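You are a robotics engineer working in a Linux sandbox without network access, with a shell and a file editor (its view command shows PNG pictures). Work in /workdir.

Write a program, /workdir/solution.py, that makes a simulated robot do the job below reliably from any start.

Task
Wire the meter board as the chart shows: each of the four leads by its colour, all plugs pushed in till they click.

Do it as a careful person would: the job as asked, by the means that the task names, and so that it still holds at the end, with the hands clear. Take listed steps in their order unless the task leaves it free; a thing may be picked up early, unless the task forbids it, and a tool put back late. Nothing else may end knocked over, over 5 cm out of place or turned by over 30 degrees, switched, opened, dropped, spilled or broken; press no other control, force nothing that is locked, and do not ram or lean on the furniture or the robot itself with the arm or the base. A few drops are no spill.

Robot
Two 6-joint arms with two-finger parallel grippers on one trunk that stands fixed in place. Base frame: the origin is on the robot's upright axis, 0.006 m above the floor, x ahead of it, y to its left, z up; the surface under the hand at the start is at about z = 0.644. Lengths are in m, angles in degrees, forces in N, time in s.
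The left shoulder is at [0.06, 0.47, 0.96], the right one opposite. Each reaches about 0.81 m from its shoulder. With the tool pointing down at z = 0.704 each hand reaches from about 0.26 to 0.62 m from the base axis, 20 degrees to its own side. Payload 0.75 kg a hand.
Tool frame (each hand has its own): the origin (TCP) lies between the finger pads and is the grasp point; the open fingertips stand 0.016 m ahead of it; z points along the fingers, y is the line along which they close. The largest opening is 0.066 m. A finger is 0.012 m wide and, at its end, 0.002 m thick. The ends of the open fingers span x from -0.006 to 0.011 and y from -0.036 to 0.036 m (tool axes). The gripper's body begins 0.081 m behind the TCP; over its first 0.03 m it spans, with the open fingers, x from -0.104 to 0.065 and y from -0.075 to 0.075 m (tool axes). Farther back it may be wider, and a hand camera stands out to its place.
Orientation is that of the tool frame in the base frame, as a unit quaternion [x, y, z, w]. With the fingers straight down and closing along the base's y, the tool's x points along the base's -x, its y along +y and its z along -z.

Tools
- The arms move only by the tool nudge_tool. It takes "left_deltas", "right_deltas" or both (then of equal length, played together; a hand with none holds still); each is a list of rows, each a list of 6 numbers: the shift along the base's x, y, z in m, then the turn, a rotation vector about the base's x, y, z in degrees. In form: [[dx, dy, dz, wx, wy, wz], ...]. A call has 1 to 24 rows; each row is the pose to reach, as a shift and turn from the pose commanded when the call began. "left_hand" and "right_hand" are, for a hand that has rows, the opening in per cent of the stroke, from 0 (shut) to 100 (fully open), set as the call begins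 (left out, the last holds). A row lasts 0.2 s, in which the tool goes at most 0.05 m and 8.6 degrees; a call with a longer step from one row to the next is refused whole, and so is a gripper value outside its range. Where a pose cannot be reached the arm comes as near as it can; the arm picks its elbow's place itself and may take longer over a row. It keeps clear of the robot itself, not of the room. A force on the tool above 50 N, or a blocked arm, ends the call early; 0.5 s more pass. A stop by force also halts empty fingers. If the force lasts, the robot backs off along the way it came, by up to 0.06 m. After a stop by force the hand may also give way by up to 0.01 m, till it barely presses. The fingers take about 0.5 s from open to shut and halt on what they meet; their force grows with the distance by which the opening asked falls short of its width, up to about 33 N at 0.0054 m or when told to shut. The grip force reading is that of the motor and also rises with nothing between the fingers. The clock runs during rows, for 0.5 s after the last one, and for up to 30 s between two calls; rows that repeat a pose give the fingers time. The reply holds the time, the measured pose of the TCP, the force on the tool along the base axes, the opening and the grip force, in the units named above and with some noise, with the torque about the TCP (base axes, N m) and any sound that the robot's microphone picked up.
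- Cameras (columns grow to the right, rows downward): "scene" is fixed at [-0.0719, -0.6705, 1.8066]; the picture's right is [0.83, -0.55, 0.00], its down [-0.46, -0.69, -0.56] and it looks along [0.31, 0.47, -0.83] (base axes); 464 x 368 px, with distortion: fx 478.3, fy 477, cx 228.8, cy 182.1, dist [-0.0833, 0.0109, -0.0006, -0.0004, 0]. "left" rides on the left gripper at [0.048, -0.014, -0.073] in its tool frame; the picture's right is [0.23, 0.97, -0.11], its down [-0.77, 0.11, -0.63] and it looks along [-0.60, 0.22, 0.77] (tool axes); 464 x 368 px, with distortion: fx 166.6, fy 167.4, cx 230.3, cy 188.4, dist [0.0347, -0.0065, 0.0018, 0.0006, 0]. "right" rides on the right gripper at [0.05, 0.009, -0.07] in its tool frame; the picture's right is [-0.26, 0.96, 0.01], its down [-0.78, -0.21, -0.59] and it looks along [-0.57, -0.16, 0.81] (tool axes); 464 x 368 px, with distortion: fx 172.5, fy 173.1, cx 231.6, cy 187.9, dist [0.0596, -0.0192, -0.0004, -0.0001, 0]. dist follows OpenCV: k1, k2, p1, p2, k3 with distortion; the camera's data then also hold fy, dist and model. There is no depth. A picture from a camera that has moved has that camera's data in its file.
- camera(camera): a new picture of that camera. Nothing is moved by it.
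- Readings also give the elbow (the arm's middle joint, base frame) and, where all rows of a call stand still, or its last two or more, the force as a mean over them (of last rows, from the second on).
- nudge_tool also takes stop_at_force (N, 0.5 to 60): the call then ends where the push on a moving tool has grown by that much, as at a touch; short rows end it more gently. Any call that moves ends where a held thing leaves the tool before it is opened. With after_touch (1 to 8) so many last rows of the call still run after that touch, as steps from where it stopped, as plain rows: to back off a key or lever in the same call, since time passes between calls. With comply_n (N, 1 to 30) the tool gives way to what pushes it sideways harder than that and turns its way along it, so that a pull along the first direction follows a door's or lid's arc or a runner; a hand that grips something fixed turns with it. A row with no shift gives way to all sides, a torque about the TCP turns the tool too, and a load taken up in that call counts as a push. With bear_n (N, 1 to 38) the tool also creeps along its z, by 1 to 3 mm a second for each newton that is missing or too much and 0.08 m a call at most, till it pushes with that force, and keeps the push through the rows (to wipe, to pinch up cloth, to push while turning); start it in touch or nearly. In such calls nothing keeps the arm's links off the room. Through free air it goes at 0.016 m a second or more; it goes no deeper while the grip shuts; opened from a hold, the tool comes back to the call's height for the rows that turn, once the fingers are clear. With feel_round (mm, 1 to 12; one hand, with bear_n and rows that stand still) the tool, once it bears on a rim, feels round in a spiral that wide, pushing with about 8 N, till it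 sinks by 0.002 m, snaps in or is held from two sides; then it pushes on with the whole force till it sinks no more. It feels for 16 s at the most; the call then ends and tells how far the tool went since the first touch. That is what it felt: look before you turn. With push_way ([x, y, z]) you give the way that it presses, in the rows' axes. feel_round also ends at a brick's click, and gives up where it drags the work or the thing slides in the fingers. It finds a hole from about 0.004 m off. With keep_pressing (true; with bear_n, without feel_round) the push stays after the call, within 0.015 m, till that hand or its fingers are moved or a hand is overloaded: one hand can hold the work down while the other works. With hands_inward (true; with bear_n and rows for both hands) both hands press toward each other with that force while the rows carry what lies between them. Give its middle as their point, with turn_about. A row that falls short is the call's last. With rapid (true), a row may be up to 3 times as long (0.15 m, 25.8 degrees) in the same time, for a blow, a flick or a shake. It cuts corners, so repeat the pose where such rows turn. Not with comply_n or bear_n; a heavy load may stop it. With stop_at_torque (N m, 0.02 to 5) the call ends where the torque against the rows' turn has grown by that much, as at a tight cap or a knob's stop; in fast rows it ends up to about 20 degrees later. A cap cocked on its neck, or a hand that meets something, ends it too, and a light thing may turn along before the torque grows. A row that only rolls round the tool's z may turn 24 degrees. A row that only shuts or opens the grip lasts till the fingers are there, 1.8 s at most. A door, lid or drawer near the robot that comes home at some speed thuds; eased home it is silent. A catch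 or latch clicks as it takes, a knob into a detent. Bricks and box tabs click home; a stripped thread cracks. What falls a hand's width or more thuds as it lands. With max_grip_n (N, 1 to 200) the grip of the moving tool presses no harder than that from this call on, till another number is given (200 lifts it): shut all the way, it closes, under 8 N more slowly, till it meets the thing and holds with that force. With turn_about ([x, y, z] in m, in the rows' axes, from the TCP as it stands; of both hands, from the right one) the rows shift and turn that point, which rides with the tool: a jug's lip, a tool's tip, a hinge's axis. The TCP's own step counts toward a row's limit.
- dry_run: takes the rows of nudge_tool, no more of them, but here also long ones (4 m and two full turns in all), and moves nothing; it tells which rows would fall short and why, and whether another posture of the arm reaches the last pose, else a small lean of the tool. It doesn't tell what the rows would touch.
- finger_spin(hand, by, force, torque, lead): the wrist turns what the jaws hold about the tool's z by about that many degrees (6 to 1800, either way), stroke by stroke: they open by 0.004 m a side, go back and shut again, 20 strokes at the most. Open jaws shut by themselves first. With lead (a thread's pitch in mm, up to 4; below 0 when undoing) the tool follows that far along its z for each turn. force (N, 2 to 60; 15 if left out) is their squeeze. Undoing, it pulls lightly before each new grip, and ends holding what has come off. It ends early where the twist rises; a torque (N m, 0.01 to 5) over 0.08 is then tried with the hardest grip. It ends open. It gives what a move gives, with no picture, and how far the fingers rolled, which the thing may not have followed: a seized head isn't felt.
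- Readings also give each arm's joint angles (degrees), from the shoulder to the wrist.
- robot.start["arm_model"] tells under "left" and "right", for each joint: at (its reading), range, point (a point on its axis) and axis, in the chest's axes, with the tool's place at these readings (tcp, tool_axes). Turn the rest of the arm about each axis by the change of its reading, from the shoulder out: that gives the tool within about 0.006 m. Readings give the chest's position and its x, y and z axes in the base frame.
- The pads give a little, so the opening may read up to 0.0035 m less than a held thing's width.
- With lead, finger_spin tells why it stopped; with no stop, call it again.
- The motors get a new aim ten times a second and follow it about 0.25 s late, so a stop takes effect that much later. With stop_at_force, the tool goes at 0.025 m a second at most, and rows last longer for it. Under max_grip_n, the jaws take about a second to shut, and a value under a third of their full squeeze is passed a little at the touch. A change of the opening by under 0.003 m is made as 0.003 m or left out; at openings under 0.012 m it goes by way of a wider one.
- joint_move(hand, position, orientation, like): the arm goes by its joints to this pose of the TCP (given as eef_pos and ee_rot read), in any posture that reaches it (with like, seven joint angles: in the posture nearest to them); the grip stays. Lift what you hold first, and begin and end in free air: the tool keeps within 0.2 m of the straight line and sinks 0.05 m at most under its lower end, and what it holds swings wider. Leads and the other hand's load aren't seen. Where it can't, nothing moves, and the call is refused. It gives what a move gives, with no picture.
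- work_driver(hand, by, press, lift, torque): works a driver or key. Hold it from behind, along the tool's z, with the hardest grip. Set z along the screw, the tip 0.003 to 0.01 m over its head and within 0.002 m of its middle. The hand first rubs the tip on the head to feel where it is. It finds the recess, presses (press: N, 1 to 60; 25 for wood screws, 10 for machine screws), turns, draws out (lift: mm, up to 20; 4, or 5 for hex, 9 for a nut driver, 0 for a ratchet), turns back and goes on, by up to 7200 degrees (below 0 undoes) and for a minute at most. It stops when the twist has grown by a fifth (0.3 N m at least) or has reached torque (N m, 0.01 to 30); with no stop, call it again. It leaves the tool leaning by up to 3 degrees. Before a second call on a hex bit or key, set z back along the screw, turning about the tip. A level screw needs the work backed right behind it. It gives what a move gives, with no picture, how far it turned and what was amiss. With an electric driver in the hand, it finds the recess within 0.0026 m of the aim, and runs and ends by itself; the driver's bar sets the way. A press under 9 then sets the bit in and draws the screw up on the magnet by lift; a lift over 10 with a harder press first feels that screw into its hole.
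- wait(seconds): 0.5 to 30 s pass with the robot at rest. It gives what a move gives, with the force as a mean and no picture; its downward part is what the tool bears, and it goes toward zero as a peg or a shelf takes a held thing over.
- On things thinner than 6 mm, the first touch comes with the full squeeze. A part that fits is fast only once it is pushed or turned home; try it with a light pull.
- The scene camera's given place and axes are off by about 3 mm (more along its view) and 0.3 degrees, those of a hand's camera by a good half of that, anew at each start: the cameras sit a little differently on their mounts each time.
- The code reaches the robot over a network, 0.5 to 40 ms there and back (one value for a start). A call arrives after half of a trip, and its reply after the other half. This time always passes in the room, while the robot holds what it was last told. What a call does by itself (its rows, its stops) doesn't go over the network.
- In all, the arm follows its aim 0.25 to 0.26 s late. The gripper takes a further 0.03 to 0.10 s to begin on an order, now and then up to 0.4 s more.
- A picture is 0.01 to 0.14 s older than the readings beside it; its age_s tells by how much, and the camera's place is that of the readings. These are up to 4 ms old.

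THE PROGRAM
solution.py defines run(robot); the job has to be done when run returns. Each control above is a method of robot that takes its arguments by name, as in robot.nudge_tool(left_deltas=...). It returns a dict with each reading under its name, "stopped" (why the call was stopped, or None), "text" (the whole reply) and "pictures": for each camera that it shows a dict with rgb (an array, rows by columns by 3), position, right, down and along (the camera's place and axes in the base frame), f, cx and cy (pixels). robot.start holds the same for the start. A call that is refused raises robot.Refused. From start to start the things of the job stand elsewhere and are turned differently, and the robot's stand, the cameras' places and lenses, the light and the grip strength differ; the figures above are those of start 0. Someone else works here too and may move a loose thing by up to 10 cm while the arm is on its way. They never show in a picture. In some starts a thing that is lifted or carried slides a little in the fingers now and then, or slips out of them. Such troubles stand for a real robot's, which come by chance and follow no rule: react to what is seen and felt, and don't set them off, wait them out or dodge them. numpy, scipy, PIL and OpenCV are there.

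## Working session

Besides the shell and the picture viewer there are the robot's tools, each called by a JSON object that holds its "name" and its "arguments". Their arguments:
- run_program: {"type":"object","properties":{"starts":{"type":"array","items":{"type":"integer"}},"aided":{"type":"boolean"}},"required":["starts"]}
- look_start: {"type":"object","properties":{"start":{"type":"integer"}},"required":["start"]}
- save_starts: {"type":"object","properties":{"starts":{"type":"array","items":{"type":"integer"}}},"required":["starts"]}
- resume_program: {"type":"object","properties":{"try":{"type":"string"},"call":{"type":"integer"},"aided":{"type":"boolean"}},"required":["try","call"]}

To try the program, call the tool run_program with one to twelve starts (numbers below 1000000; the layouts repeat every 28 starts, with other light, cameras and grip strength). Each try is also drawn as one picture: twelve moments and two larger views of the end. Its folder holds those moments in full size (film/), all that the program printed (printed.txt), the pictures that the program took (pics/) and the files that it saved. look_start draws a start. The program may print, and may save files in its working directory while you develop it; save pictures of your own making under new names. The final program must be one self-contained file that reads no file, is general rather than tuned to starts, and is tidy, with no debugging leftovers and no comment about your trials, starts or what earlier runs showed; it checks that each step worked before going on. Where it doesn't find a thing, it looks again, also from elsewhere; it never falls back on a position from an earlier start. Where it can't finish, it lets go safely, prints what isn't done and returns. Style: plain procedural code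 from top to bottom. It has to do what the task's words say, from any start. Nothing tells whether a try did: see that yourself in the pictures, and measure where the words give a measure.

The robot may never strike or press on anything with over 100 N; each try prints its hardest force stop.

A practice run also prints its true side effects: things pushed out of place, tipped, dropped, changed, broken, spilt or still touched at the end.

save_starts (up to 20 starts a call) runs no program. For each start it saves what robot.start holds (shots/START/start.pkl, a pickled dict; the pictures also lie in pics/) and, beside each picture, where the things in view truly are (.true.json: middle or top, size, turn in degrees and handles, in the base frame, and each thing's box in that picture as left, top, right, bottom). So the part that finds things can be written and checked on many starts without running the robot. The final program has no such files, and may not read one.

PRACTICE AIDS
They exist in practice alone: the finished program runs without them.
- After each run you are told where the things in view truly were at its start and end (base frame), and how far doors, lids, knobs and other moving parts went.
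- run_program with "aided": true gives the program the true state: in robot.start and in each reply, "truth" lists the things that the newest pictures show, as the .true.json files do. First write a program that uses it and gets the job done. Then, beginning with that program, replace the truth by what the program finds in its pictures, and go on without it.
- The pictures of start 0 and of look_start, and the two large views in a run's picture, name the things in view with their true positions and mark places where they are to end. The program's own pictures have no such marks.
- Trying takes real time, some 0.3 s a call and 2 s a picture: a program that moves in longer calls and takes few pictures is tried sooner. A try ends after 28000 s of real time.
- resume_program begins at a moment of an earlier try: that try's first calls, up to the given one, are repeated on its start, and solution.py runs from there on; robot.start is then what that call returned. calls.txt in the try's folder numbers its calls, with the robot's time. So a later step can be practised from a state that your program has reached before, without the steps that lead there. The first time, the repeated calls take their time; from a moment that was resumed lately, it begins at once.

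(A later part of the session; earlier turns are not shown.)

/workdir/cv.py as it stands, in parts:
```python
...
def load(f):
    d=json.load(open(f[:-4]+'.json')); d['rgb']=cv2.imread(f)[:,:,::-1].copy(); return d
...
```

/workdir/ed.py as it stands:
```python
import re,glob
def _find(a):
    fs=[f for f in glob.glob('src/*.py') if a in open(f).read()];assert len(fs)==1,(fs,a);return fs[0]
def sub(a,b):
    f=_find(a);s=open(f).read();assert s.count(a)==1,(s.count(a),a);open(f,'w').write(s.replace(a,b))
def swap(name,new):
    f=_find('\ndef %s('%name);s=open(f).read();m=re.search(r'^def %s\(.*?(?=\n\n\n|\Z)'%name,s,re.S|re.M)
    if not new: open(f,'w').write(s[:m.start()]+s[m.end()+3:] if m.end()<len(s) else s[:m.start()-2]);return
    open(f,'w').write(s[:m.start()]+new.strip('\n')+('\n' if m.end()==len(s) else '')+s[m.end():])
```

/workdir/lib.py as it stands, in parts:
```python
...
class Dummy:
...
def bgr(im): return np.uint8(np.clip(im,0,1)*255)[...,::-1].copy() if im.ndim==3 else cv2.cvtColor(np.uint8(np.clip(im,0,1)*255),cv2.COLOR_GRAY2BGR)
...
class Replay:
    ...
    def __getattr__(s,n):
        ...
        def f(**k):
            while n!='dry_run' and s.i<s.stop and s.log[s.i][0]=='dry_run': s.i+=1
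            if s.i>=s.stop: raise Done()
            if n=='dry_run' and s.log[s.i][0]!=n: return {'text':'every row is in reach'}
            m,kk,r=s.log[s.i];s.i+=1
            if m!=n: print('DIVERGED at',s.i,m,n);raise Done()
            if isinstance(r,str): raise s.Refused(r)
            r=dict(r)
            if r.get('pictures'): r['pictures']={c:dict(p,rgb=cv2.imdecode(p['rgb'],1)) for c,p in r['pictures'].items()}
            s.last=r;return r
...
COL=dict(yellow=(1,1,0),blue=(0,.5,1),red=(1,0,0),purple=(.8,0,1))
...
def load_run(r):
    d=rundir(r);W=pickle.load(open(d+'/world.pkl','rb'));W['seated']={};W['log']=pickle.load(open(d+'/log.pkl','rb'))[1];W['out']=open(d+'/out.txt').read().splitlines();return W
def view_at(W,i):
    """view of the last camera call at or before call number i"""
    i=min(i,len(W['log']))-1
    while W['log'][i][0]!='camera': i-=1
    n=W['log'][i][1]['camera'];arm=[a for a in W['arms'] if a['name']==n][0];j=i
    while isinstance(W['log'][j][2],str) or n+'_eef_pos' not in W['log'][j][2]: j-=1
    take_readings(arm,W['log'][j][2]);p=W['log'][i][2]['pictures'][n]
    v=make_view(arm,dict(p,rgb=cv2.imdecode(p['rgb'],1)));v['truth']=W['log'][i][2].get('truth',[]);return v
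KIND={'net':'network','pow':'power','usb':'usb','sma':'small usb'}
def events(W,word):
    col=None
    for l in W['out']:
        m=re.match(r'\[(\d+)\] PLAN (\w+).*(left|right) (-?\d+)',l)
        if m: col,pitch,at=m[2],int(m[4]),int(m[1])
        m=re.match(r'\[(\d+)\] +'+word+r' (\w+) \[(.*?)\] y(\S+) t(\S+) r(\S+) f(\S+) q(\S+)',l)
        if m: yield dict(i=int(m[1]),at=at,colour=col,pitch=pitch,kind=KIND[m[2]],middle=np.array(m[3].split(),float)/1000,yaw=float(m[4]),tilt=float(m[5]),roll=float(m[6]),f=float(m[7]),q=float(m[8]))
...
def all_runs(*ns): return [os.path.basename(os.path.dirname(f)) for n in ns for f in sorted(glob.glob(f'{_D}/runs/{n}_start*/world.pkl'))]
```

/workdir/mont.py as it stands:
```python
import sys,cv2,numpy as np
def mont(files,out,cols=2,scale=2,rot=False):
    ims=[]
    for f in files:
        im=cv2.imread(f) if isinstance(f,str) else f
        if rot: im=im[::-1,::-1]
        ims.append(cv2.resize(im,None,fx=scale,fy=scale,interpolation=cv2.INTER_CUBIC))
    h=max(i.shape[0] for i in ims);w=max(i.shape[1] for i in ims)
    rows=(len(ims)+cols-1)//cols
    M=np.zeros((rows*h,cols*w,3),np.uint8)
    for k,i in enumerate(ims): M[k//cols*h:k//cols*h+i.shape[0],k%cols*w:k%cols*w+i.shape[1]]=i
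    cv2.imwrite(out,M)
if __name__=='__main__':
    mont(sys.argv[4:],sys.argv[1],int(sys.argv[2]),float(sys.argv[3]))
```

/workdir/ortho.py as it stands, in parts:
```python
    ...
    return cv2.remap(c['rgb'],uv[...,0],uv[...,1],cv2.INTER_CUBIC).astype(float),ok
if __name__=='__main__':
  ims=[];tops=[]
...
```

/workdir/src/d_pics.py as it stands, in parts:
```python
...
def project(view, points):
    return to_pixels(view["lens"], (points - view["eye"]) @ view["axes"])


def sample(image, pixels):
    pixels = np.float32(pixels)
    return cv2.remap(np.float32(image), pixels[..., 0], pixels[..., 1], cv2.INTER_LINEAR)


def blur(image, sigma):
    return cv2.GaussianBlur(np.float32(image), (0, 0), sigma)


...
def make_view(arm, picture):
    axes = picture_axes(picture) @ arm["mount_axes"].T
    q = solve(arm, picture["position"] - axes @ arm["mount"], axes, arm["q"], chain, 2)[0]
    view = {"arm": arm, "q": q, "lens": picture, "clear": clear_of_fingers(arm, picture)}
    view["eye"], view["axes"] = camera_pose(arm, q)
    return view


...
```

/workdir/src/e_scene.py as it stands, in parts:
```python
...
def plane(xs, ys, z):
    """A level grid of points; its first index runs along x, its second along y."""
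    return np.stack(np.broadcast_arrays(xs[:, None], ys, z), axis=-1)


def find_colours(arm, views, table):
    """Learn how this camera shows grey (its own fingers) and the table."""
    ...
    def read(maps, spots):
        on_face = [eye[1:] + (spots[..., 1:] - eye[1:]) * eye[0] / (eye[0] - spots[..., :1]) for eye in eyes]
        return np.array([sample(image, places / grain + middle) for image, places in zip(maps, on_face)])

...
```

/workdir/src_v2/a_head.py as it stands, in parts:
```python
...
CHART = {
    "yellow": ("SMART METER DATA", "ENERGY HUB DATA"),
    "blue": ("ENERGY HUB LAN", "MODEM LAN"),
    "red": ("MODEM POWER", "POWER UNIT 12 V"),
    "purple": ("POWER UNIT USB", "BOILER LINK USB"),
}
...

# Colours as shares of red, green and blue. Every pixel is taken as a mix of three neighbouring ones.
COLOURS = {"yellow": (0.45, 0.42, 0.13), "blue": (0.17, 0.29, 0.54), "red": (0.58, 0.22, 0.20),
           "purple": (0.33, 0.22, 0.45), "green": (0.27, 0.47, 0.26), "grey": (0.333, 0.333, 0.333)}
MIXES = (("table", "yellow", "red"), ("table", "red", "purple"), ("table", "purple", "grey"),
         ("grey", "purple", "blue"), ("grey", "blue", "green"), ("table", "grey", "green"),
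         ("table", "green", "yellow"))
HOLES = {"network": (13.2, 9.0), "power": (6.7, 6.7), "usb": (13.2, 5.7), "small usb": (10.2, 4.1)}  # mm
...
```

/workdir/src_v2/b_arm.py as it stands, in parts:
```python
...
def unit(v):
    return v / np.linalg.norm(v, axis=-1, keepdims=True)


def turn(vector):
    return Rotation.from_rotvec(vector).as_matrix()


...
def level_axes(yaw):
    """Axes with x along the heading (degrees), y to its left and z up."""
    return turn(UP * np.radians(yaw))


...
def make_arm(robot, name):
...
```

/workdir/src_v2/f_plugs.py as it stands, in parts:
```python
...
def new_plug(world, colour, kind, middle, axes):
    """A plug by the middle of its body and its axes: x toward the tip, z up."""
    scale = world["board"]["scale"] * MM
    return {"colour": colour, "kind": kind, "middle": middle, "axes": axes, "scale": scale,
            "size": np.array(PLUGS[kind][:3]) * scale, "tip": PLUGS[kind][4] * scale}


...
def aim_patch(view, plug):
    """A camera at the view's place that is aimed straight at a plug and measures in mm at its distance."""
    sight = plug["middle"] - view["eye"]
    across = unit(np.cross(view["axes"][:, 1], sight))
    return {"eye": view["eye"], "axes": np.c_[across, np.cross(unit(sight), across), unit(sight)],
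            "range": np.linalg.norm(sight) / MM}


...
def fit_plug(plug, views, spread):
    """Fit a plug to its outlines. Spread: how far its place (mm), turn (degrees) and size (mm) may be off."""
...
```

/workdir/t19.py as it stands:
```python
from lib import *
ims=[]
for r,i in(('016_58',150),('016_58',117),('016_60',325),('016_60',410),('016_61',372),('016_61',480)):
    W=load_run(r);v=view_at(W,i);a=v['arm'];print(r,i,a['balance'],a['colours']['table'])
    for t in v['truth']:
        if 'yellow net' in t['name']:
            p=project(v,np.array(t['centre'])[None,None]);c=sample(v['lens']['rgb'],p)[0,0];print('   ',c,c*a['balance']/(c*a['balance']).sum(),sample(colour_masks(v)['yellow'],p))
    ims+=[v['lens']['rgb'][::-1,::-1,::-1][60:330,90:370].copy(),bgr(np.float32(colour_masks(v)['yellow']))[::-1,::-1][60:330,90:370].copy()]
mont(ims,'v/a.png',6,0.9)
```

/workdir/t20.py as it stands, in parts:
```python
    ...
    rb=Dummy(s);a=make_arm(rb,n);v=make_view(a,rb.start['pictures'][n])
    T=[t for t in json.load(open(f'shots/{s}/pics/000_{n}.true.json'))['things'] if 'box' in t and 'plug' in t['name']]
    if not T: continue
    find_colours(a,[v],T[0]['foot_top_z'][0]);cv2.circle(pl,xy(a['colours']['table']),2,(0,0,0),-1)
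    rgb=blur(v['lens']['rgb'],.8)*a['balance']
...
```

```bash
cd /workdir && ls runs | sed 's/_start.*//' | sort | uniq -c | tr '\n' ' '; python3 t19.py && echo ok; cat src/h_survey.py
```

```text
      1 002       1 004       3 005       2 006       1 007       1 008       4 009       2 010      12 011      10 012      10 013       6 014       8 015      12 016 016_58 150 [0.95 0.95 1.1 ] [0.37 0.33 0.3 ]
    [255.  254.5 148. ] [0.37 0.37 0.25] [[0.24]]
    [55.66 54.66 47.25] [0.34 0.33 0.33] [[0.]]
016_58 117 [0.95 0.95 1.1 ] [0.37 0.33 0.3 ]
    [255.   254.58 129.31] [0.39 0.39 0.23] [[0.67]]
    [254.3  254.3  123.85] [0.39 0.39 0.22] [[0.82]]
016_60 325 [0.97 0.98 1.06] [0.42 0.36 0.22]
    [201.92 175.92  23.28] [0.5  0.44 0.06] [[1.]]
    [196.62 170.97  25.06] [0.5  0.43 0.07] [[1.]]
016_60 410 [0.97 0.98 1.06] [0.42 0.36 0.22]
    [177.04 153.34  12.32] [0.51 0.45 0.04] [[0.]]
    [46.36 42.68 36.68] [0.36 0.33 0.31] [[0.]]
016_61 372 [0.89 1.02 1.12] [0.38 0.32 0.29]
    [241.47 220.58 103.53] [0.39 0.4  0.21] [[0.95]]
    [243.03 226.28 120.62] [0.37 0.4  0.23] [[0.5]]
016_61 480 [0.93 1.01 1.07] [0.38 0.32 0.3 ]
    [0. 0. 0.] [nan nan nan] [[0.]]
    [0. 0. 0.] [nan nan nan] [[0.]]
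ok


# ---------------------------------------------------------------- the survey

def own_views(world, arm):
    return [view for view in world["views"] if view["arm"] is arm]


def park(world, arm):
    """Take the hand up and aside, out of the other one's way."""
    for x, y, rise in ((0.33, 0.40, 0.30), (0.36, 0.36, 0.26), (0.38, 0.33, 0.20)):
        place = np.array([x, y * arm["side"], world["table"] + rise])
        if np.linalg.norm(tool_pose(arm)[0] - place) < 0.02 \
                or travel(arm, (place, tool_axes(-15 * arm["side"], 15)), world["table"] + 0.1, 100):
            return


def take_turn(world, arm):
    """Make this arm the working one."""
    for other in world["arms"]:
        if other is not arm:
            park(world, other)


def look_from(world, arm, poses, height):
    """The views from those of the poses that the arm can reach."""
    return [look(arm) for pose in poses if travel(arm, pose, world["table"] + height, 100)]


def look_from_best(arm, poses, costs, height):
    """The view, as a list of one or none, from the reachable pose of least cost and awkwardness."""
    strain = postures(arm, poses)[1]
    for index in np.argsort(strain + costs)[:6]:
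        if strain[index] < 1 and travel(arm, poses[index], height, 100):
            return [look(arm)]
    return []


def side_poses(world, arm, rows):
    """Poses for an arm from rows of x, y, height over the table, yaw, pitch and roll given for the left arm."""
    side = arm["side"]
    return [(np.array([x, y * side, world["table"] + z]), tool_axes(yaw * side, pitch, roll * side))
            for x, y, z, yaw, pitch, roll in rows]


def survey_table(world):
    """Calibrate the arms on views from above and find the table's height."""
    rows = np.array([[0.42, 0.25, 0.21, 10, 0, -12], [0.36, 0.10, 0.22, 20, 20, 0], [0.33, 0.16, 0.29, -10, 5, 10],
                     [0.34, 0.28, 0.21, -35, 20, -8], [0.38, 0.33, 0.30, -15, 15, 0]])
    for arm in world["arms"]:
        swing(arm, solve(arm, *side_poses(world, arm, rows[-1:])[0], arm["q"])[0])
    for shift in ([0, 0, 0, 0, 0, 0], [0.03, 0, 0, -10, 8, 0], [-0.03, 0, 0.01, 10, 5, 0]):
        for arm in world["arms"]:
            views = look_from(world, arm, side_poses(world, arm, rows + shift), 0.2)
            if views and "colours" not in arm:
                find_mount(arm, views)
                find_colours(arm, views, world["table"])
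            add_views(world, views)
        if calibrate(world) > 0.35 and min(len(own_views(world, arm)) for arm in world["arms"]) >= 4:
            height, agreement = find_table(world["views"], world["table"])
            if agreement > 0.4:
                world["table"] = height
                return True
    return False


def survey_board(world):
    """Find the board from nearer by."""
    rows = np.array([[0.38, 0.30, 0.14, -10, 15, 0], [0.36, 0.17, 0.12, 10, 25, 0], [0.37, 0.06, 0.14, 0, 25, 0]])
    for shift in ([0, 0, 0, 0, 0, 0], [0.05, 0.04, 0, 0, 5, 0], [0.03, -0.03, 0, -15, 10, 0]):
        for arm in world["arms"]:
            take_turn(world, arm)
            add_views(world, look_from(world, arm, side_poses(world, arm, rows + shift), 0.12))
        calibrate(world)
        world["table"] = find_table(world["views"], world["table"], 0.01)[0]
        world["board"] = find_board(world["views"], world["table"])
        P('brd BRD', round(world['board']['score'], 2))  #D
        if world["board"]["score"] > 0.3:
            return True
    return False


def look_at_socket(world, arm, name, stands):
    """Take close views of a socket; each stand is the tool's place from it (mm: before, left, above)."""
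    yaw, views = world["board"]["yaw"], []
    choices = np.array(list(itertools.product((0, 20, 40), (0, 12, -12), (12, 18, 25, 32, 39, 45))))
    for before, left, above in stands:
        poses = [(socket_guess(world, name) + level_axes(yaw + slant) @ [-before - back, left, above] * MM,
                  tool_axes(yaw + slant, pitch)) for back, slant, pitch in choices]
        views += look_from_best(arm, poses, np.abs(choices - [0, 0, 25]) @ [0.015, 0.03, 0.01], poses[0][0][2])
    return views


def survey_sockets(world):
    """Measure each socket of the chart with the hand on its side, and correct the board's line by them."""
    sides = {name: world["arms"][int(socket_guess(world, name)[1] < 0)] for pair in CHART.values() for name in pair}
    for stands in ([(55, 0, 80), (45, 0, 15)], [(65, 10, 110), (65, -10, 20)]):
        for arm in world["arms"][::-1]:
            take_turn(world, arm)
            for name in sorted(sides, key=lambda name: abs(socket_guess(world, name)[1])):
                if sides[name] is arm:
                    add_views(world, look_at_socket(world, arm, name, stands))
        calibrate(world)
        mouths = {(name, arm["name"]): find_socket(world, own_views(world, arm), name) for name, arm in sides.items()}
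        found = [(SOCKETS[name][0] * MM, mouth) for (name, _), mouth in mouths.items() if mouth is not None]
        if len(found) >= 5:
            along, first = np.polyfit(*zip(*found), 1)
            world["board"].update(first=first + 0.35 * along * UP, yaw=np.degrees(np.arctan2(along[0], -along[1])),
                                  scale=np.linalg.norm(along))
            world["mouths"] = mouths
            return True
    return False


def mouth_of(world, arm, name):
    """A socket's mouth as this arm measures it, or None; the arm takes more views where those so far don't do."""
    key = name, arm["name"]
    for stands in ([(55, 0, 80), (55, 0, 25)], [(70, 15, 50), (60, -15, 100)], [(60, -12, 35), (45, 12, 70)]):
        if world["mouths"].get(key) is None:
            add_views(world, look_at_socket(world, arm, name, stands))
            world["mouths"][key] = find_socket(world, own_views(world, arm), name)
    for views, ranging in ((world["views"], True), (own_views(world, arm), False)):
        if world["mouths"][key] is None:
            world["mouths"][key] = find_socket(world, views, name, ranging)
    return world["mouths"][key]


def look_at_table(world, spot):
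    """A view from above of the table around a spot, with the hand that gets there most easily."""
    spot, choices = np.r_[spot[:2], world["table"]], list(itertools.product(range(-60, 61, 20), (0, 12, 24)))
    poses = [(spot + 0.15 * UP - level_axes(yaw)[:, 0] * (0.012 + 0.003 * pitch), tool_axes(yaw, pitch))
             for yaw, pitch in choices]
    costs = np.abs(choices) @ [0.003, 0.006]
    for arm in sorted(world["arms"], key=lambda arm: (postures(arm, poses)[1] + costs).min() - spot[1] * arm["side"]):
        take_turn(world, arm)
        views = look_from_best(arm, poses, costs, world["table"] + 0.12)
        if views:
            return views
    return []


def search_lead(world, colour):
    """Look for a lead's loose plugs where they were last seen, then farther round; give them and the views."""
    spots = [plug["middle"] for plug in world["loose"][colour]]
    spots = ([np.mean(spots, axis=0)] if len(spots) > 1 else []) + spots
    middle = between_sockets(world, colour)
    spots += [socket_guess(world, name) - [0.08, 0, 0] for name in open_sockets(world, colour)]
    spots += [np.array([x, middle[1] + y]) for y in (0, 0.1, -0.1, 0.2, -0.2, 0.3, -0.3)
              for x in (0.32, middle[0] - 0.09) if abs(middle[1] + y) < 0.49]
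    views, plugs = [], []
    for count, spot in enumerate(spots):
        views += look_at_table(world, spot)
        plugs = find_plugs(world, views, colour) if views else []
        good = sum(plug["quality"] > (0.4 if count else 0.55) for plug in plugs)
        if good == len(open_sockets(world, colour)) or (good and count >= 3):
            break
    world["loose"][colour] = plugs
    return plugs, views/workdir/t19.py:7: RuntimeWarning: invalid value encountered in divide
  p=project(v,np.array(t['centre'])[None,None]);c=sample(v['lens']['rgb'],p)[0,0];print('   ',c,c*a['balance']/(c*a['balance']).sum(),sample(colour_masks(v)['yellow'],p))
```

View /workdir/v/a.png

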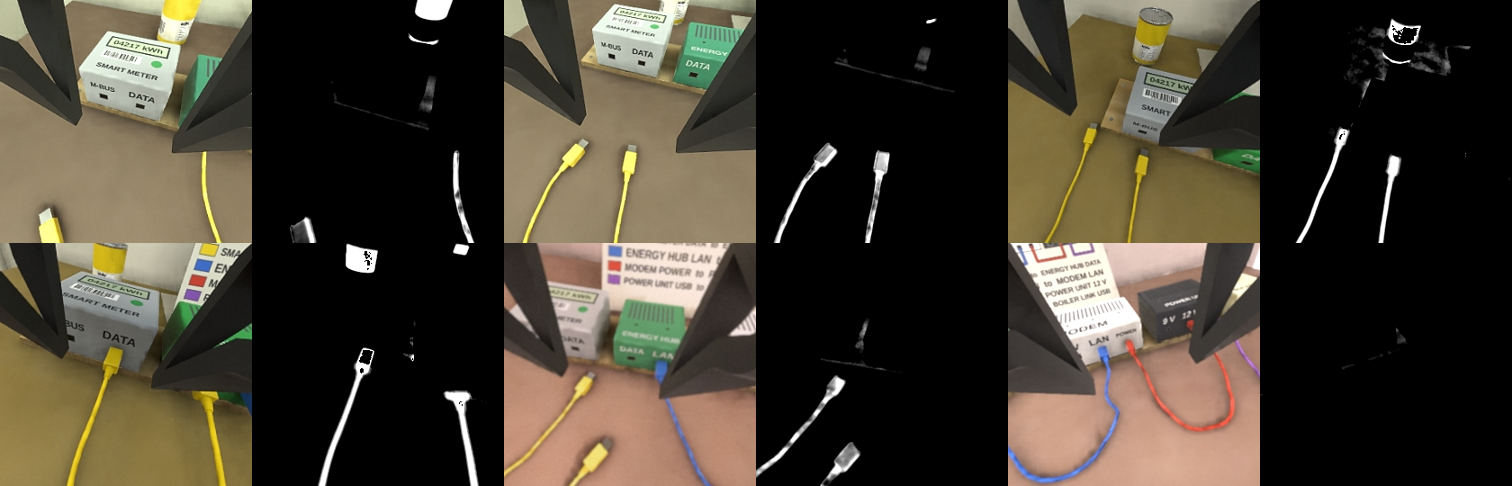

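```bash
cd /workdir && cat > mkset.py <<'E'
from lib import *
S=[]
def slim(v):
    a=v['arm'];return dict(arm=dict(balance=a['balance'],colours=a['colours'],name=a['name']),lens=dict(v['lens'],rgb=cv2.imencode('.png',v['lens']['rgb'])[1]),clear=np.packbits(v['clear']),eye=v['eye'],axes=v['axes'])
for r in all_runs('011','012','013','014','015','016'):
    try: W=load_run(r)
    except Exception as e: print(r,e);continue
    for word in('close','held'):
        seen={}
        for e in events(W,word): seen.setdefault((e['at']),[]).append(e)
        n={}
        for es in seen.values():
            e=es[-1] if word=='close' else es[0]
            n[e['colour']]=n.get(e['colour'],0)+1
            if n[e['colour']]>(3 if e['colour']=='yellow' else 1): continue
            vs=[view_at(W,x['i']) for x in (es if word=='close' else [e])]
            p=new_plug(W,e['colour'],e['kind'],e['middle'],level_axes(e['yaw'])@turn([0,-np.radians(e['tilt']),0])@turn([np.radians(e['roll']),0,0]))
            S.append(dict(r=r,i=e['i'],word=word,plug=p,views=[slim(v) for v in vs],q=e['q'],f=e['f']))
    done=set()
    for l in W['out']:
        m=re.match(r'\[(\d+)\] +check (.*) (\w+) \[(.*?)\] y(\S+) t(\S+) r(\S+) f(\S+) q(\S+)',l)
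        if m and m[2] not in done:
            col=[c for c in CHART if m[2] in CHART[c]][0];done.add(m[2])
            if col!='yellow' and m[2]!=CHART[col][len(S)%2]: continue
            p=new_plug(W,col,KIND[m[3]],np.array(m[4].split(),float)/1000,level_axes(float(m[5]))@turn([0,-np.radians(float(m[6])),0]))
            S.append(dict(r=r,i=int(m[1]),word='check',plug=p,views=[slim(view_at(W,int(m[1])))],q=float(m[9]),f=float(m[8])))
pickle.dump(S,open('v/set.pkl','wb'));print(len(S))
E
time python3 mkset.py; ls -la v/set.pkl; free -g | head -2
```

```text
782
-rw-r--r-- 1 agent agent 258807308 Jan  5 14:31 v/set.pkl
               total        used        free      shared  buff/cache   available
Mem:               3           0           2           0           1           3
real	0m46.843s
user	0m46.043s
sys	0m0.848s
```

```bash
cd /workdir && cat > cm.py <<'E'
import lib
from lib import *
def cand(gain=0,knee=180,norm=True,anch={},cap=99,fl=(0.1,0.6)):
    def colour_masks(view):
        if "masks" not in view:
            cols=dict(view['arm']['colours'],**anch)
            rgb = blur(view["lens"]["rgb"], 0.6)
            rgb = (rgb+gain*(np.maximum(rgb-knee,0)/(255-knee))**2) * np.float32(view["arm"]["balance"] / 255)
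            inv=[np.linalg.inv([cols[name] for name in mix]).T for mix in MIXES]
            parts = np.array([cv2.transform(rgb, m) for m in inv])
            dist = np.array([cv2.transform(rgb, unit(m)) for m in inv]) if norm else parts
            chosen = np.minimum(np.minimum(dist[..., 0], dist[..., 1]), dist[..., 2]).argmax(0)
            floor = fl[0] + fl[1] * blur(rgb.sum(2), 1.0)
            view["masks"] = {}
            for colour in CHART:
                amount = sum(parts[i, ..., mix.index(colour)] * (chosen == i) for i, mix in enumerate(MIXES) if colour in mix)
                share = amount / np.clip(cv2.dilate(amount, np.ones((5, 5))), floor, cap*floor)
                view["masks"][colour] = np.float16(np.clip(2 * share - 0.5, 0, 1))
        return view["masks"]
    return colour_masks
def fat(v):
    rgb=cv2.imdecode(v['lens']['rgb'],1);return dict(v,lens=dict(v['lens'],rgb=rgb),clear=np.unpackbits(v['clear'])[:368*464].reshape(368,464)>0)
SP=dict(close=[4,4,2,4,2,12,.3,.2,.2],held=[0.8,0.4,0.8,0.2,0.7,0.2,0.05,0.3,0.3],check=[4,1,0.7,1,1,2,0.1,0.3,0.3])
def ev(S,f):
    lib.colour_masks=f;R=[]
    for s in S:
        p=fit_plug(s['plug'],[fat(v) for v in s['views']],np.array(SP[s['word']]))
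        R.append([p['quality'],p['filled'],*((p['middle']-s['plug']['middle'])@p['axes']*1000)])
    return np.array(R)
def rep(S,R,name):
    print(name)
    for c in CHART:
      for w in SP:
        k=np.array([s['word']==w and s['plug']['colour']==c for s in S])
        if k.any(): print('  ',c[:3],w[:5].ljust(5),k.sum(),'q',np.percentile(R[k,0],[1,5,20,50]),'f',np.percentile(R[k,1],[1,5,20]),'d',np.median(R[k,2:],0),np.percentile(np.abs(R[k,2:]),90,axis=0),flush=True)
if __name__=='__main__':
    S=pickle.load(open('v/set.pkl','rb'))
    if sys.argv[1]!='all': S=[s for s in S if (s['plug']['colour']=='yellow')==(sys.argv[1]=='y')]
    for a in sys.argv[2:]:
        R=ev(S,lib.colour_masks if a=='cur' else eval('cand(%s)'%a));rep(S,R,a);np.save('v/R_%s_%s.npy'%(sys.argv[1],re.sub(r'\W','',a)),R)
E
export OMP_NUM_THREADS=1 OPENBLAS_NUM_THREADS=1
(time python3 cm.py y "norm=False" "gain=130" > v/o1.txt) 2>&1 | grep real & python3 cm.py y "norm=True" "gain=130,cap=1.5" > v/o2.txt; wait; cat v/o1.txt v/o2.txt
```

```text
real	0m44.493s
norm=False
   yel close 104 q [0.41 0.62 0.77 0.88] f [0.88 0.98 0.99] d [-0.08 -0.01  0.09] [0.46 0.12 0.56]
   yel held  91 q [0.56 0.67 0.72 0.75] f [0.95 0.98 0.98] d [ 0.33  0.05 -0.25] [0.6  0.14 0.48]
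   yel check 87 q [0.   0.   0.72 0.78] f [0.   0.01 0.98] d [ 0.02  0.01 -0.09] [0.48 0.11 0.36]
gain=130
   yel close 104 q [0.   0.29 0.72 0.86] f [0.07 0.82 0.98] d [ 0.45  0.01 -0.43] [1.33 0.27 1.61]
   yel held  91 q [0.08 0.57 0.71 0.77] f [0.43 0.94 0.98] d [ 0.39  0.03 -0.28] [0.68 0.14 0.56]
   yel check 87 q [0.   0.   0.56 0.79] f [0.   0.01 0.95] d [ 0.    0.02 -0.11] [0.48 0.14 0.4 ]
norm=True
   yel close 104 q [0.53 0.64 0.77 0.88] f [0.92 0.98 0.99] d [-0.08 -0.01  0.09] [0.49 0.12 0.59]
   yel held  91 q [0.14 0.62 0.71 0.75] f [0.54 0.92 0.98] d [ 0.32  0.04 -0.24] [0.59 0.14 0.49]
   yel check 87 q [0.   0.   0.68 0.78] f [0.   0.01 0.98] d [ 0.02  0.01 -0.11] [0.47 0.12 0.38]
gain=130,cap=1.5
   yel close 104 q [0.   0.57 0.69 0.8 ] f [0.13 0.89 0.99] d [-1.67 -0.54  2.28] [2.81 1.06 3.98]
   yel held  91 q [0.08 0.49 0.59 0.68] f [0.44 0.94 0.98] d [-0.38 -0.1   0.17] [0.81 0.29 0.71]
   yel check 87 q [0.   0.   0.42 0.59] f [0.   0.01 0.96] d [-0.09 -0.    0.36] [1.39 0.37 0.75]
```

```bash
cd /workdir && cat > cmv.py <<'E'
from cm import *
S=pickle.load(open('v/set.pkl','rb'));g=sys.argv[1]
if g!='all': S=[s for s in S if (s['plug']['colour']=='yellow')==(g=='y')]
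A=sys.argv[2:];R=np.array([np.load('v/R_%s_%s.npy'%(g,re.sub(r'\W','',a))) for a in A])
bad=[k for k in np.argsort(R[...,0].min(0)) if R[:,k,1].max()>0.3];ims=[];seen={}
for k in bad:
    s=S[k];seen[s['r']]=seen.get(s['r'],0)+1
    if seen[s['r']]>2: continue
    v=fat(s['views'][-1]);pa=aim_patch(v,s['plug']);st=np.arange(-36,36,0.6);px=project(v,v['eye']+plane(st,st,pa['range'])@pa['axes'].T)
    c=sample(v['lens']['rgb'],px)[60,60];print(s['r'],s['i'],s['word'],R[:,k,0],c.round(),v['arm']['balance'],v['arm']['colours']['table'])
    row=[bgr(sample(v['lens']['rgb'],px)/255)]
    for a in A:
        v.pop('masks',0);row.append(bgr(sample((lib.colour_masks if a=='cur' else eval('cand(%s)'%a))(v)[s['plug']['colour']],px)))
    ims.append(np.hstack([r.transpose(1,0,2)[::-1,::-1] for r in row]))
    if len(ims)==15: break
mont(ims,'v/a.png',3,1)
E
python3 cmv.py y norm=False norm=True gain=130
```

```text
016_start60 383 close [0.56 0.76 0.  ] [246. 218.  29.] [0.97 0.98 1.06] [0.42 0.36 0.22]
016_start60 329 close [0.27 0.79 0.  ] [225. 197.  26.] [0.97 0.98 1.06] [0.42 0.36 0.22]
016_start62 232 close [0.89 0.92 0.16] [255. 207.  33.] [0.96 0.99 1.06] [0.4  0.32 0.28]
016_start62 260 close [0.92 0.92 0.18] [240. 195.  48.] [0.96 0.99 1.06] [0.4  0.32 0.28]
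016_start57 384 check [0.81 0.81 0.22] [253. 212.  58.] [0.95 0.99 1.07] [0.39 0.31 0.3 ]
014_start9 514 check [0.82 0.24 0.31] [190. 151.   0.] [0.92 1.   1.1 ] [0.4  0.35 0.25]
015_start41 141 close [0.91 0.91 0.27] [254. 184.  34.] [0.87 1.04 1.13] [0.38 0.35 0.28]
013_start23 126 close [0.41 0.41 0.39] [194. 160.  46.] [0.93 1.02 1.06] [0.4  0.32 0.28]
013_start25 351 check [0.77 0.77 0.4 ] [241. 212.  31.] [1.04 0.97 0.99] [0.4  0.35 0.25]
016_start57 361 close [0.87 0.89 0.46] [255. 221.  66.] [0.95 0.99 1.07] [0.39 0.31 0.3 ]
012_start1 342 held [0.47 0.47 0.47] [142. 134.  39.] [1.02 0.94 1.05] [0.39 0.31 0.3 ]
014_start9 432 close [0.93 0.89 0.47] [255. 207.  17.] [0.92 1.   1.1 ] [0.4  0.35 0.25]
014_start8 488 check [0.74 0.74 0.51] [238. 194.  29.] [0.9  0.99 1.15] [0.37 0.34 0.29]
016_start56 325 held [0.71 0.51 0.53] [117.  96.  27.] [0.98 0.99 1.03] [0.41 0.34 0.25]
014_start8 170 check [0.8  0.73 0.53] [254. 216.  33.] [0.9  0.99 1.15] [0.37 0.34 0.29]
```

View /workdir/v/a.png

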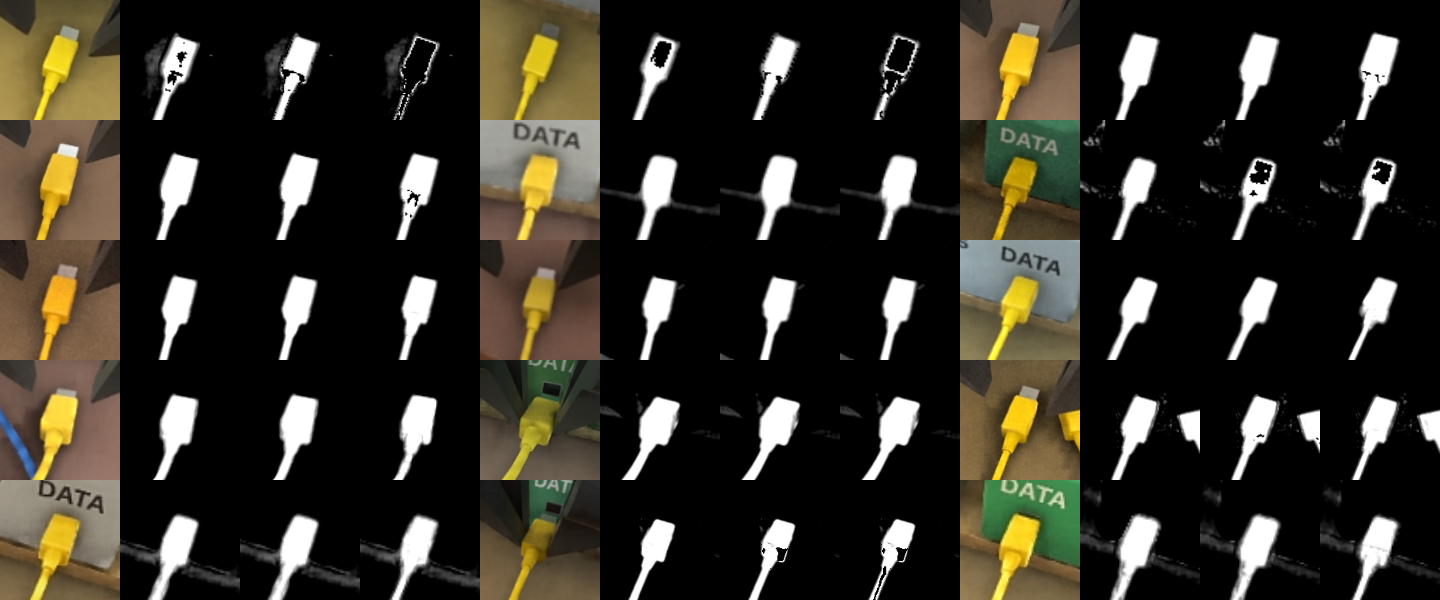

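```bash
cd /workdir && python3 - <<'E'
s=open('cm.py').read()
a=s.index('def cand');b=s.index('def fat')
s=s[:a]+'''MIX2 = (("grey", "purple", "blue"), ("grey", "blue", "green"), ("table", "green", "yellow"), ("table", "yellow", "red"),
         ("table", "red", "purple"), ("table", "purple", "grey"), ("table", "grey", "green"))
def cand(gain=0,knee=180,anch={},cap=99,fl=(0.1,0.6)):
    def colour_masks(view):
        if "masks" not in view:
            cols=dict(view['arm']['colours'],**anch)
            rgb = blur(view["lens"]["rgb"], 0.6)
            rgb = (rgb+gain*(np.maximum(np.minimum(rgb,rgb[...,1:2])-knee,0)/(255-knee))**2) * np.float32(view["arm"]["balance"] / 255)
            parts = np.array([cv2.transform(rgb, np.linalg.inv([cols[name] for name in mix]).T) for mix in MIX2])
            chosen = np.minimum(np.minimum(parts[..., 1], parts[..., 2]), 0).argmax(0)
            floor = fl[0] + fl[1] * blur(rgb.sum(2), 1.0)
            view["masks"] = {}
            amounts = np.array([sum(parts[i, ..., mix.index(colour)] * (chosen == i) for i, mix in enumerate(MIX2) if colour in mix) for colour in CHART])
            for colour, amount in zip(CHART, amounts*(amounts==amounts.max(0))):
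                share = amount / np.clip(cv2.dilate(amount, np.ones((5, 5))), floor, cap*floor)
                view["masks"][colour] = np.float16(np.clip(2 * share - 0.5, 0, 1))
        return view["masks"]
    return colour_masks
CUR=lib.colour_masks
'''+s[b:].replace("lib.colour_masks if a=='cur'","CUR if a=='cur'")
open('cm.py','w').write(s)
s=open('cmv.py').read().replace("lib.colour_masks if","CUR if");open('cmv.py','w').write(s)
E
export OMP_NUM_THREADS=1 OPENBLAS_NUM_THREADS=1
python3 cm.py y cur "gain=0"  > v/o1.txt & python3 cm.py y "gain=130" "gain=80,knee=190" > v/o2.txt; wait; cat v/o1.txt v/o2.txt; python3 cmv.py y cur gain=0 gain=130
```

```text
cur
   yel close 104 q [0.41 0.62 0.77 0.88] f [0.88 0.98 0.99] d [-0.08 -0.01  0.09] [0.46 0.12 0.56]
   yel held  91 q [0.56 0.67 0.72 0.75] f [0.95 0.98 0.98] d [ 0.33  0.05 -0.25] [0.6  0.14 0.48]
   yel check 87 q [0.   0.   0.72 0.78] f [0.   0.01 0.98] d [ 0.02  0.01 -0.09] [0.48 0.11 0.36]
gain=0
   yel close 104 q [0.53 0.68 0.82 0.89] f [0.98 0.99 0.99] d [-0.2  -0.04  0.29] [0.63 0.14 0.82]
   yel held  91 q [0.62 0.69 0.72 0.76] f [0.98 0.98 0.99] d [ 0.12  0.02 -0.14] [0.5  0.15 0.44]
   yel check 87 q [0.   0.   0.73 0.78] f [0.   0.01 0.99] d [-0.08  0.   -0.01] [0.66 0.1  0.38]
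gain=130
   yel close 104 q [0.65 0.76 0.85 0.9 ] f [0.96 0.99 0.99] d [ 0.   -0.03 -0.05] [1.09 0.24 1.39]
   yel held  91 q [0.63 0.69 0.73 0.76] f [0.98 0.98 0.99] d [ 0.19  0.01 -0.18] [0.51 0.14 0.44]
   yel check 87 q [0.   0.   0.73 0.78] f [0.   0.01 0.98] d [-0.07  0.   -0.01] [0.73 0.11 0.38]
gain=80,knee=190
   yel close 104 q [0.57 0.74 0.86 0.9 ] f [0.97 0.99 0.99] d [-0.14 -0.04  0.17] [0.79 0.21 1.  ]
   yel held  91 q [0.62 0.69 0.73 0.76] f [0.98 0.98 0.99] d [ 0.12  0.02 -0.16] [0.51 0.14 0.45]
   yel check 87 q [0.   0.   0.73 0.78] f [0.   0.01 0.98] d [-0.08  0.   -0.01] [0.66 0.1  0.38]
016_start60 405 check [0.18 0.6  0.6 ] [195. 171.  14.] [0.97 0.98 1.06] [0.42 0.36 0.22]
016_start60 429 check [0.21 0.73 0.73] [157. 138.  13.] [0.97 0.98 1.06] [0.42 0.36 0.22]
013_start23 126 close [0.41 0.42 0.41] [194. 160.  46.] [0.93 1.02 1.06] [0.4  0.32 0.28]
012_start1 342 held [0.47 0.47 0.47] [142. 134.  39.] [1.02 0.94 1.05] [0.39 0.31 0.3 ]
015_start48 514 close [0.53 0.53 0.76] [255. 234.  90.] [0.99 1.01 1.  ] [0.4  0.35 0.25]
015_start48 481 close [0.57 0.59 0.7 ] [234. 214.  90.] [0.99 1.01 1.  ] [0.4  0.35 0.25]
016_start58 124 close [0.62 0.62 0.65] [252. 246.  96.] [0.95 0.95 1.1 ] [0.37 0.33 0.3 ]
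014_start8 117 close [0.62 0.64 0.89] [255. 226.  67.] [0.9  0.99 1.15] [0.37 0.34 0.29]
016_start61 572 check [0.62 0.64 0.64] [255. 228.  83.] [0.89 1.02 1.12] [0.38 0.32 0.29]
014_start13 123 held [0.65 0.66 0.76] [216. 169.  12.] [0.93 1.05 1.02] [0.41 0.31 0.28]
016_start61 496 held [0.66 0.69 0.69] [158. 124.  34.] [0.89 1.02 1.12] [0.38 0.32 0.29]
013_start23 134 held [0.69 0.67 0.67] [142. 116.  28.] [0.93 1.02 1.06] [0.4  0.32 0.28]
015_start44 201 held [0.68 0.69 0.69] [147. 126.  27.] [0.96 1.01 1.03] [0.39 0.36 0.25]
014_start8 154 held [0.7  0.69 0.69] [191. 152.  25.] [0.9  0.99 1.15] [0.37 0.34 0.29]
012_start18 369 check [0.7  0.73 0.73] [155. 135.  20.] [0.98 0.98 1.04] [0.39 0.35 0.26]
```

View /workdir/v/a.png

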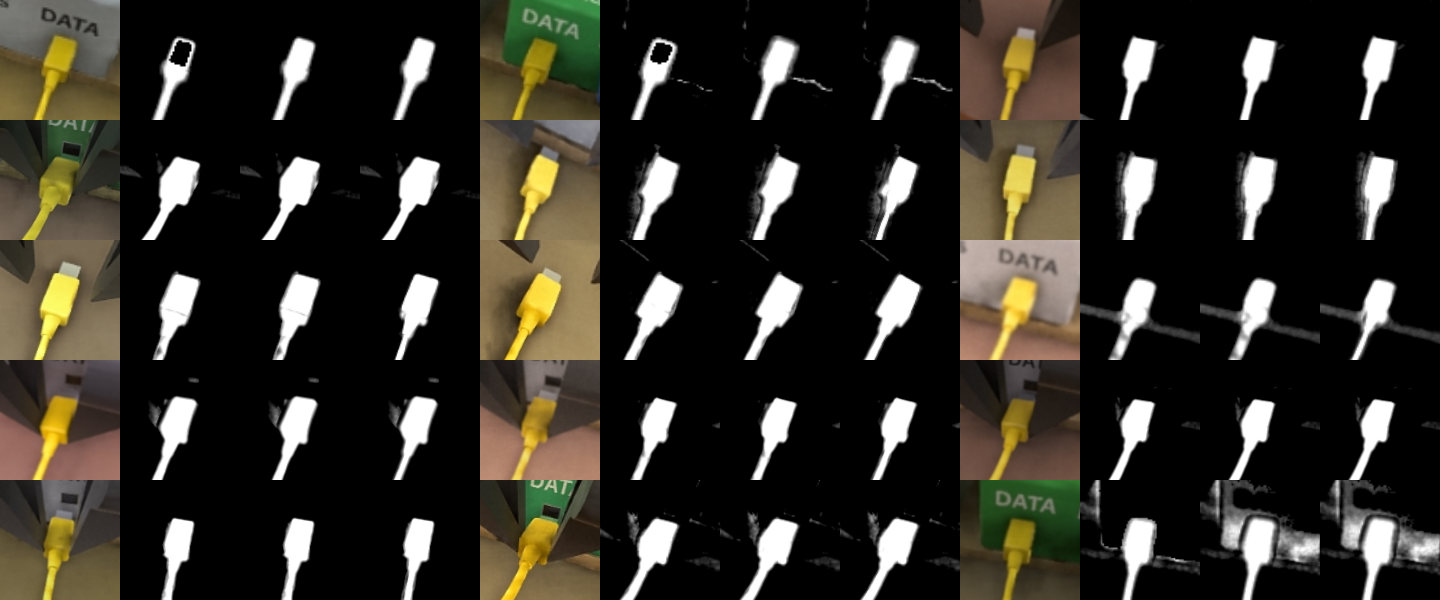

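```bash
cd /workdir && export OMP_NUM_THREADS=1 OPENBLAS_NUM_THREADS=1
python3 cm.py o cur  > v/o1.txt & python3 cm.py o "gain=130" > v/o2.txt; wait; cat v/o1.txt v/o2.txt
```

```text
cur
   blu close 45 q [0.67 0.75 0.83 0.88] f [0.97 0.98 0.99] d [ 0.01  0.   -0.06] [0.44 0.1  0.51]
   blu held  45 q [0.65 0.66 0.74 0.77] f [0.98 0.98 0.99] d [ 0.05  0.02 -0.02] [0.43 0.11 0.3 ]
   blu check 75 q [0.   0.   0.69 0.76] f [0.   0.07 0.97] d [ 0.04  0.   -0.04] [0.64 0.1  0.37]
   red close 46 q [0.51 0.75 0.85 0.89] f [0.95 0.98 0.99] d [ 0.08 -0.01 -0.12] [0.53 0.1  0.51]
   red held  46 q [0.14 0.19 0.61 0.69] f [0.79 0.88 0.97] d [ 0.24  0.01 -0.15] [0.49 0.16 0.33]
   red check 76 q [0.   0.   0.63 0.81] f [0.   0.   0.97] d [ 0.05 -0.01 -0.12] [0.59 0.14 0.46]
   pur close 46 q [0.6  0.72 0.83 0.89] f [0.98 0.98 0.99] d [-0.09  0.    0.03] [1.69 0.74 2.61]
   pur held  46 q [0.59 0.63 0.7  0.77] f [0.98 0.98 0.98] d [ 0.11  0.02 -0.12] [0.73 0.13 0.55]
   pur check 75 q [0.   0.   0.72 0.79] f [0.   0.02 0.98] d [-0.09  0.    0.02] [0.51 0.11 0.37]
gain=130
   blu close 45 q [0.66 0.76 0.83 0.88] f [0.97 0.98 0.99] d [-0.03  0.    0.06] [0.47 0.1  0.5 ]
   blu held  45 q [0.65 0.67 0.75 0.77] f [0.98 0.98 0.99] d [ 0.02  0.02 -0.01] [0.42 0.11 0.29]
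   blu check 75 q [0.   0.   0.69 0.77] f [0.   0.07 0.97] d [ 0.06 -0.01 -0.01] [0.72 0.11 0.4 ]
   red close 46 q [0.51 0.75 0.84 0.89] f [0.95 0.98 0.99] d [ 0.02 -0.   -0.06] [0.56 0.1  0.53]
   red held  46 q [0.14 0.18 0.62 0.69] f [0.79 0.88 0.97] d [ 0.22  0.02 -0.15] [0.47 0.16 0.33]
   red check 76 q [0.   0.   0.65 0.8 ] f [0.   0.   0.97] d [ 0.06 -0.01 -0.12] [0.62 0.15 0.46]
   pur close 46 q [0.6  0.72 0.84 0.88] f [0.98 0.98 0.99] d [-0.23  0.03  0.27] [1.89 0.73 2.66]
   pur held  46 q [0.6  0.63 0.71 0.75] f [0.98 0.98 0.98] d [ 0.07  0.03 -0.06] [0.58 0.13 0.52]
   pur check 75 q [0.   0.   0.72 0.79] f [0.   0.02 0.98] d [-0.12  0.    0.07] [0.54 0.09 0.43]
```

```bash
cd /workdir && cat > e1.py <<'E'
from ed import *
sub('''# Colours as shares of red, green and blue. Every pixel is taken as a mix of three neighbouring ones.
COLOURS = {"yellow": (0.45, 0.42, 0.13), "blue": (0.17, 0.29, 0.54), "red": (0.58, 0.22, 0.20),
           "purple": (0.33, 0.22, 0.45), "green": (0.27, 0.47, 0.26), "grey": (0.333, 0.333, 0.333)}
MIXES = (("table", "yellow", "red"), ("table", "red", "purple"), ("table", "purple", "grey"),
         ("grey", "purple", "blue"), ("grey", "blue", "green"), ("table", "grey", "green"),
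         ("table", "green", "yellow"))''','''# Colours as shares of red, green and blue. A pixel is taken as a dull colour tinted by two neighbouring ones.
COLOURS = {"yellow": (0.45, 0.42, 0.13), "blue": (0.17, 0.29, 0.54), "red": (0.58, 0.22, 0.20),
           "purple": (0.33, 0.22, 0.45), "green": (0.22, 0.58, 0.20), "grey": (0.333, 0.333, 0.333)}
MIXES = (("grey", "purple", "blue"), ("grey", "blue", "green"), ("table", "green", "yellow"),
         ("table", "yellow", "red"), ("table", "red", "purple"), ("table", "purple", "grey"),
         ("table", "grey", "green"))''')
swap('colour_masks','''
def colour_masks(view):
    """For each lead's colour, how much of each pixel it covers (0 to 1)."""
    if "masks" not in view:
        rgb = blur(view["lens"]["rgb"], 0.6) / 255
        # Over-exposure makes yellow pale; stretching the highlights gives it back its colour.
        rgb += 5.5 * np.maximum(np.minimum(rgb, rgb[..., 1:2]) - 0.7, 0) ** 2
        rgb *= view["arm"]["balance"]
        parts = np.array([cv2.transform(rgb, np.linalg.inv([view["arm"]["colours"][name] for name in mix]).T)
                          for mix in MIXES])
        chosen = np.minimum(np.minimum(parts[..., 1], parts[..., 2]), 0).argmax(0)
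        amounts = np.array([sum(parts[i, ..., mix.index(colour)] * (chosen == i)
                                for i, mix in enumerate(MIXES) if colour in mix) for colour in CHART])
        floor = 0.1 + 0.6 * blur(rgb.sum(2), 1.0)
        view["masks"] = {}
        for colour, amount in zip(CHART, amounts * (amounts == amounts.max(0))):
            share = amount / np.maximum(cv2.dilate(amount, np.ones((5, 5))), floor)
            view["masks"][colour] = np.float16(np.clip(2 * share - 0.5, 0, 1))
    return view["masks"]
''')
E
python3 e1.py; cat > t21.py <<'E'
from lib import *
ims=[];res=[]
for s in list(range(0,40))+list(range(100,160)):
  for n in('left','right'):
    rb=Dummy(s);a=make_arm(rb,n);v=make_view(a,rb.start['pictures'][n])
    T=[t for t in json.load(open(f'shots/{s}/pics/000_{n}.true.json'))['things'] if 'box' in t and 'plug' in t['name']]
    if not T: continue
    find_colours(a,[v],T[0]['foot_top_z'][0]);M={c:np.float32(m) for c,m in colour_masks(v).items()}
    px=project(v,plane(np.linspace(0.28, 0.47, 60), np.linspace(-0.4, 0.4, 200), T[0]['foot_top_z'][0]));ok=sample(v['clear'],px)>.9
    fp={c:(sample(M[c],px)[ok]>0.3).mean() for c in M};lo=1,''
    for t in T:
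        l,u,r,b=t['box'];c=t['name'].split()[0]
        if min(l,u)<3 or r>460 or b>365 or not v['clear'][u:b,l:r].all(): continue
        lo=min(lo,(float(cv2.erode(M[c],np.ones((3,3)))[u:b,l:r].max()),c))
    im=np.hstack([v['lens']['rgb'][::-1,::-1,::-1][60:330,60:400],bgr(sum(M[c][...,None]*COL[c] for c in M))[::-1,::-1][60:330,60:400]]);cv2.putText(im,f'{s}{n[0]}',(2,20),0,.7,(0,255,0),2)
    res.append((s,n,lo,max((round(float(f),3),c) for c,f in fp.items()),im))
A=sorted(res,key=lambda r:r[2])[:6];B=sorted(res,key=lambda r:r[3])[::-1][:9]
for r in A+B: print(r[:4])
mont([r[4] for r in A+B],'v/a.png',3,.75)
E
export OMP_NUM_THREADS=1 OPENBLAS_NUM_THREADS=1
python3 cm.py y cur > v/o1.txt & python3 t21.py; wait; cat v/o1.txt
```

```text
(23, 'left', (0.521484375, 'yellow'), (0.023, 'purple'))
(5, 'left', (0.65087890625, 'yellow'), (0.031, 'yellow'))
(137, 'left', (0.8505859375, 'yellow'), (0.034, 'purple'))
(140, 'right', (0.99169921875, 'red'), (0.024, 'yellow'))
(137, 'right', (0.99951171875, 'red'), (0.035, 'purple'))
(0, 'left', (1, ''), (0.023, 'yellow'))
(33, 'right', (1, ''), (0.078, 'yellow'))
(109, 'left', (1, ''), (0.062, 'blue'))
(20, 'left', (1, ''), (0.056, 'purple'))
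(35, 'left', (1, ''), (0.052, 'yellow'))
(147, 'left', (1, ''), (0.051, 'yellow'))
(115, 'right', (1, ''), (0.049, 'purple'))
(36, 'right', (1, ''), (0.048, 'purple'))
(150, 'right', (1, ''), (0.047, 'red'))
(104, 'left', (1, ''), (0.046, 'purple'))
cur
   yel close 104 q [0.64 0.76 0.85 0.9 ] f [0.96 0.99 0.99] d [-0.01 -0.03 -0.06] [1.09 0.22 1.31]
   yel held  91 q [0.65 0.69 0.73 0.76] f [0.98 0.98 0.99] d [ 0.19  0.01 -0.18] [0.51 0.14 0.44]
   yel check 87 q [0.   0.   0.73 0.78] f [0.   0.01 0.98] d [-0.07  0.   -0.01] [0.72 0.11 0.38]
```

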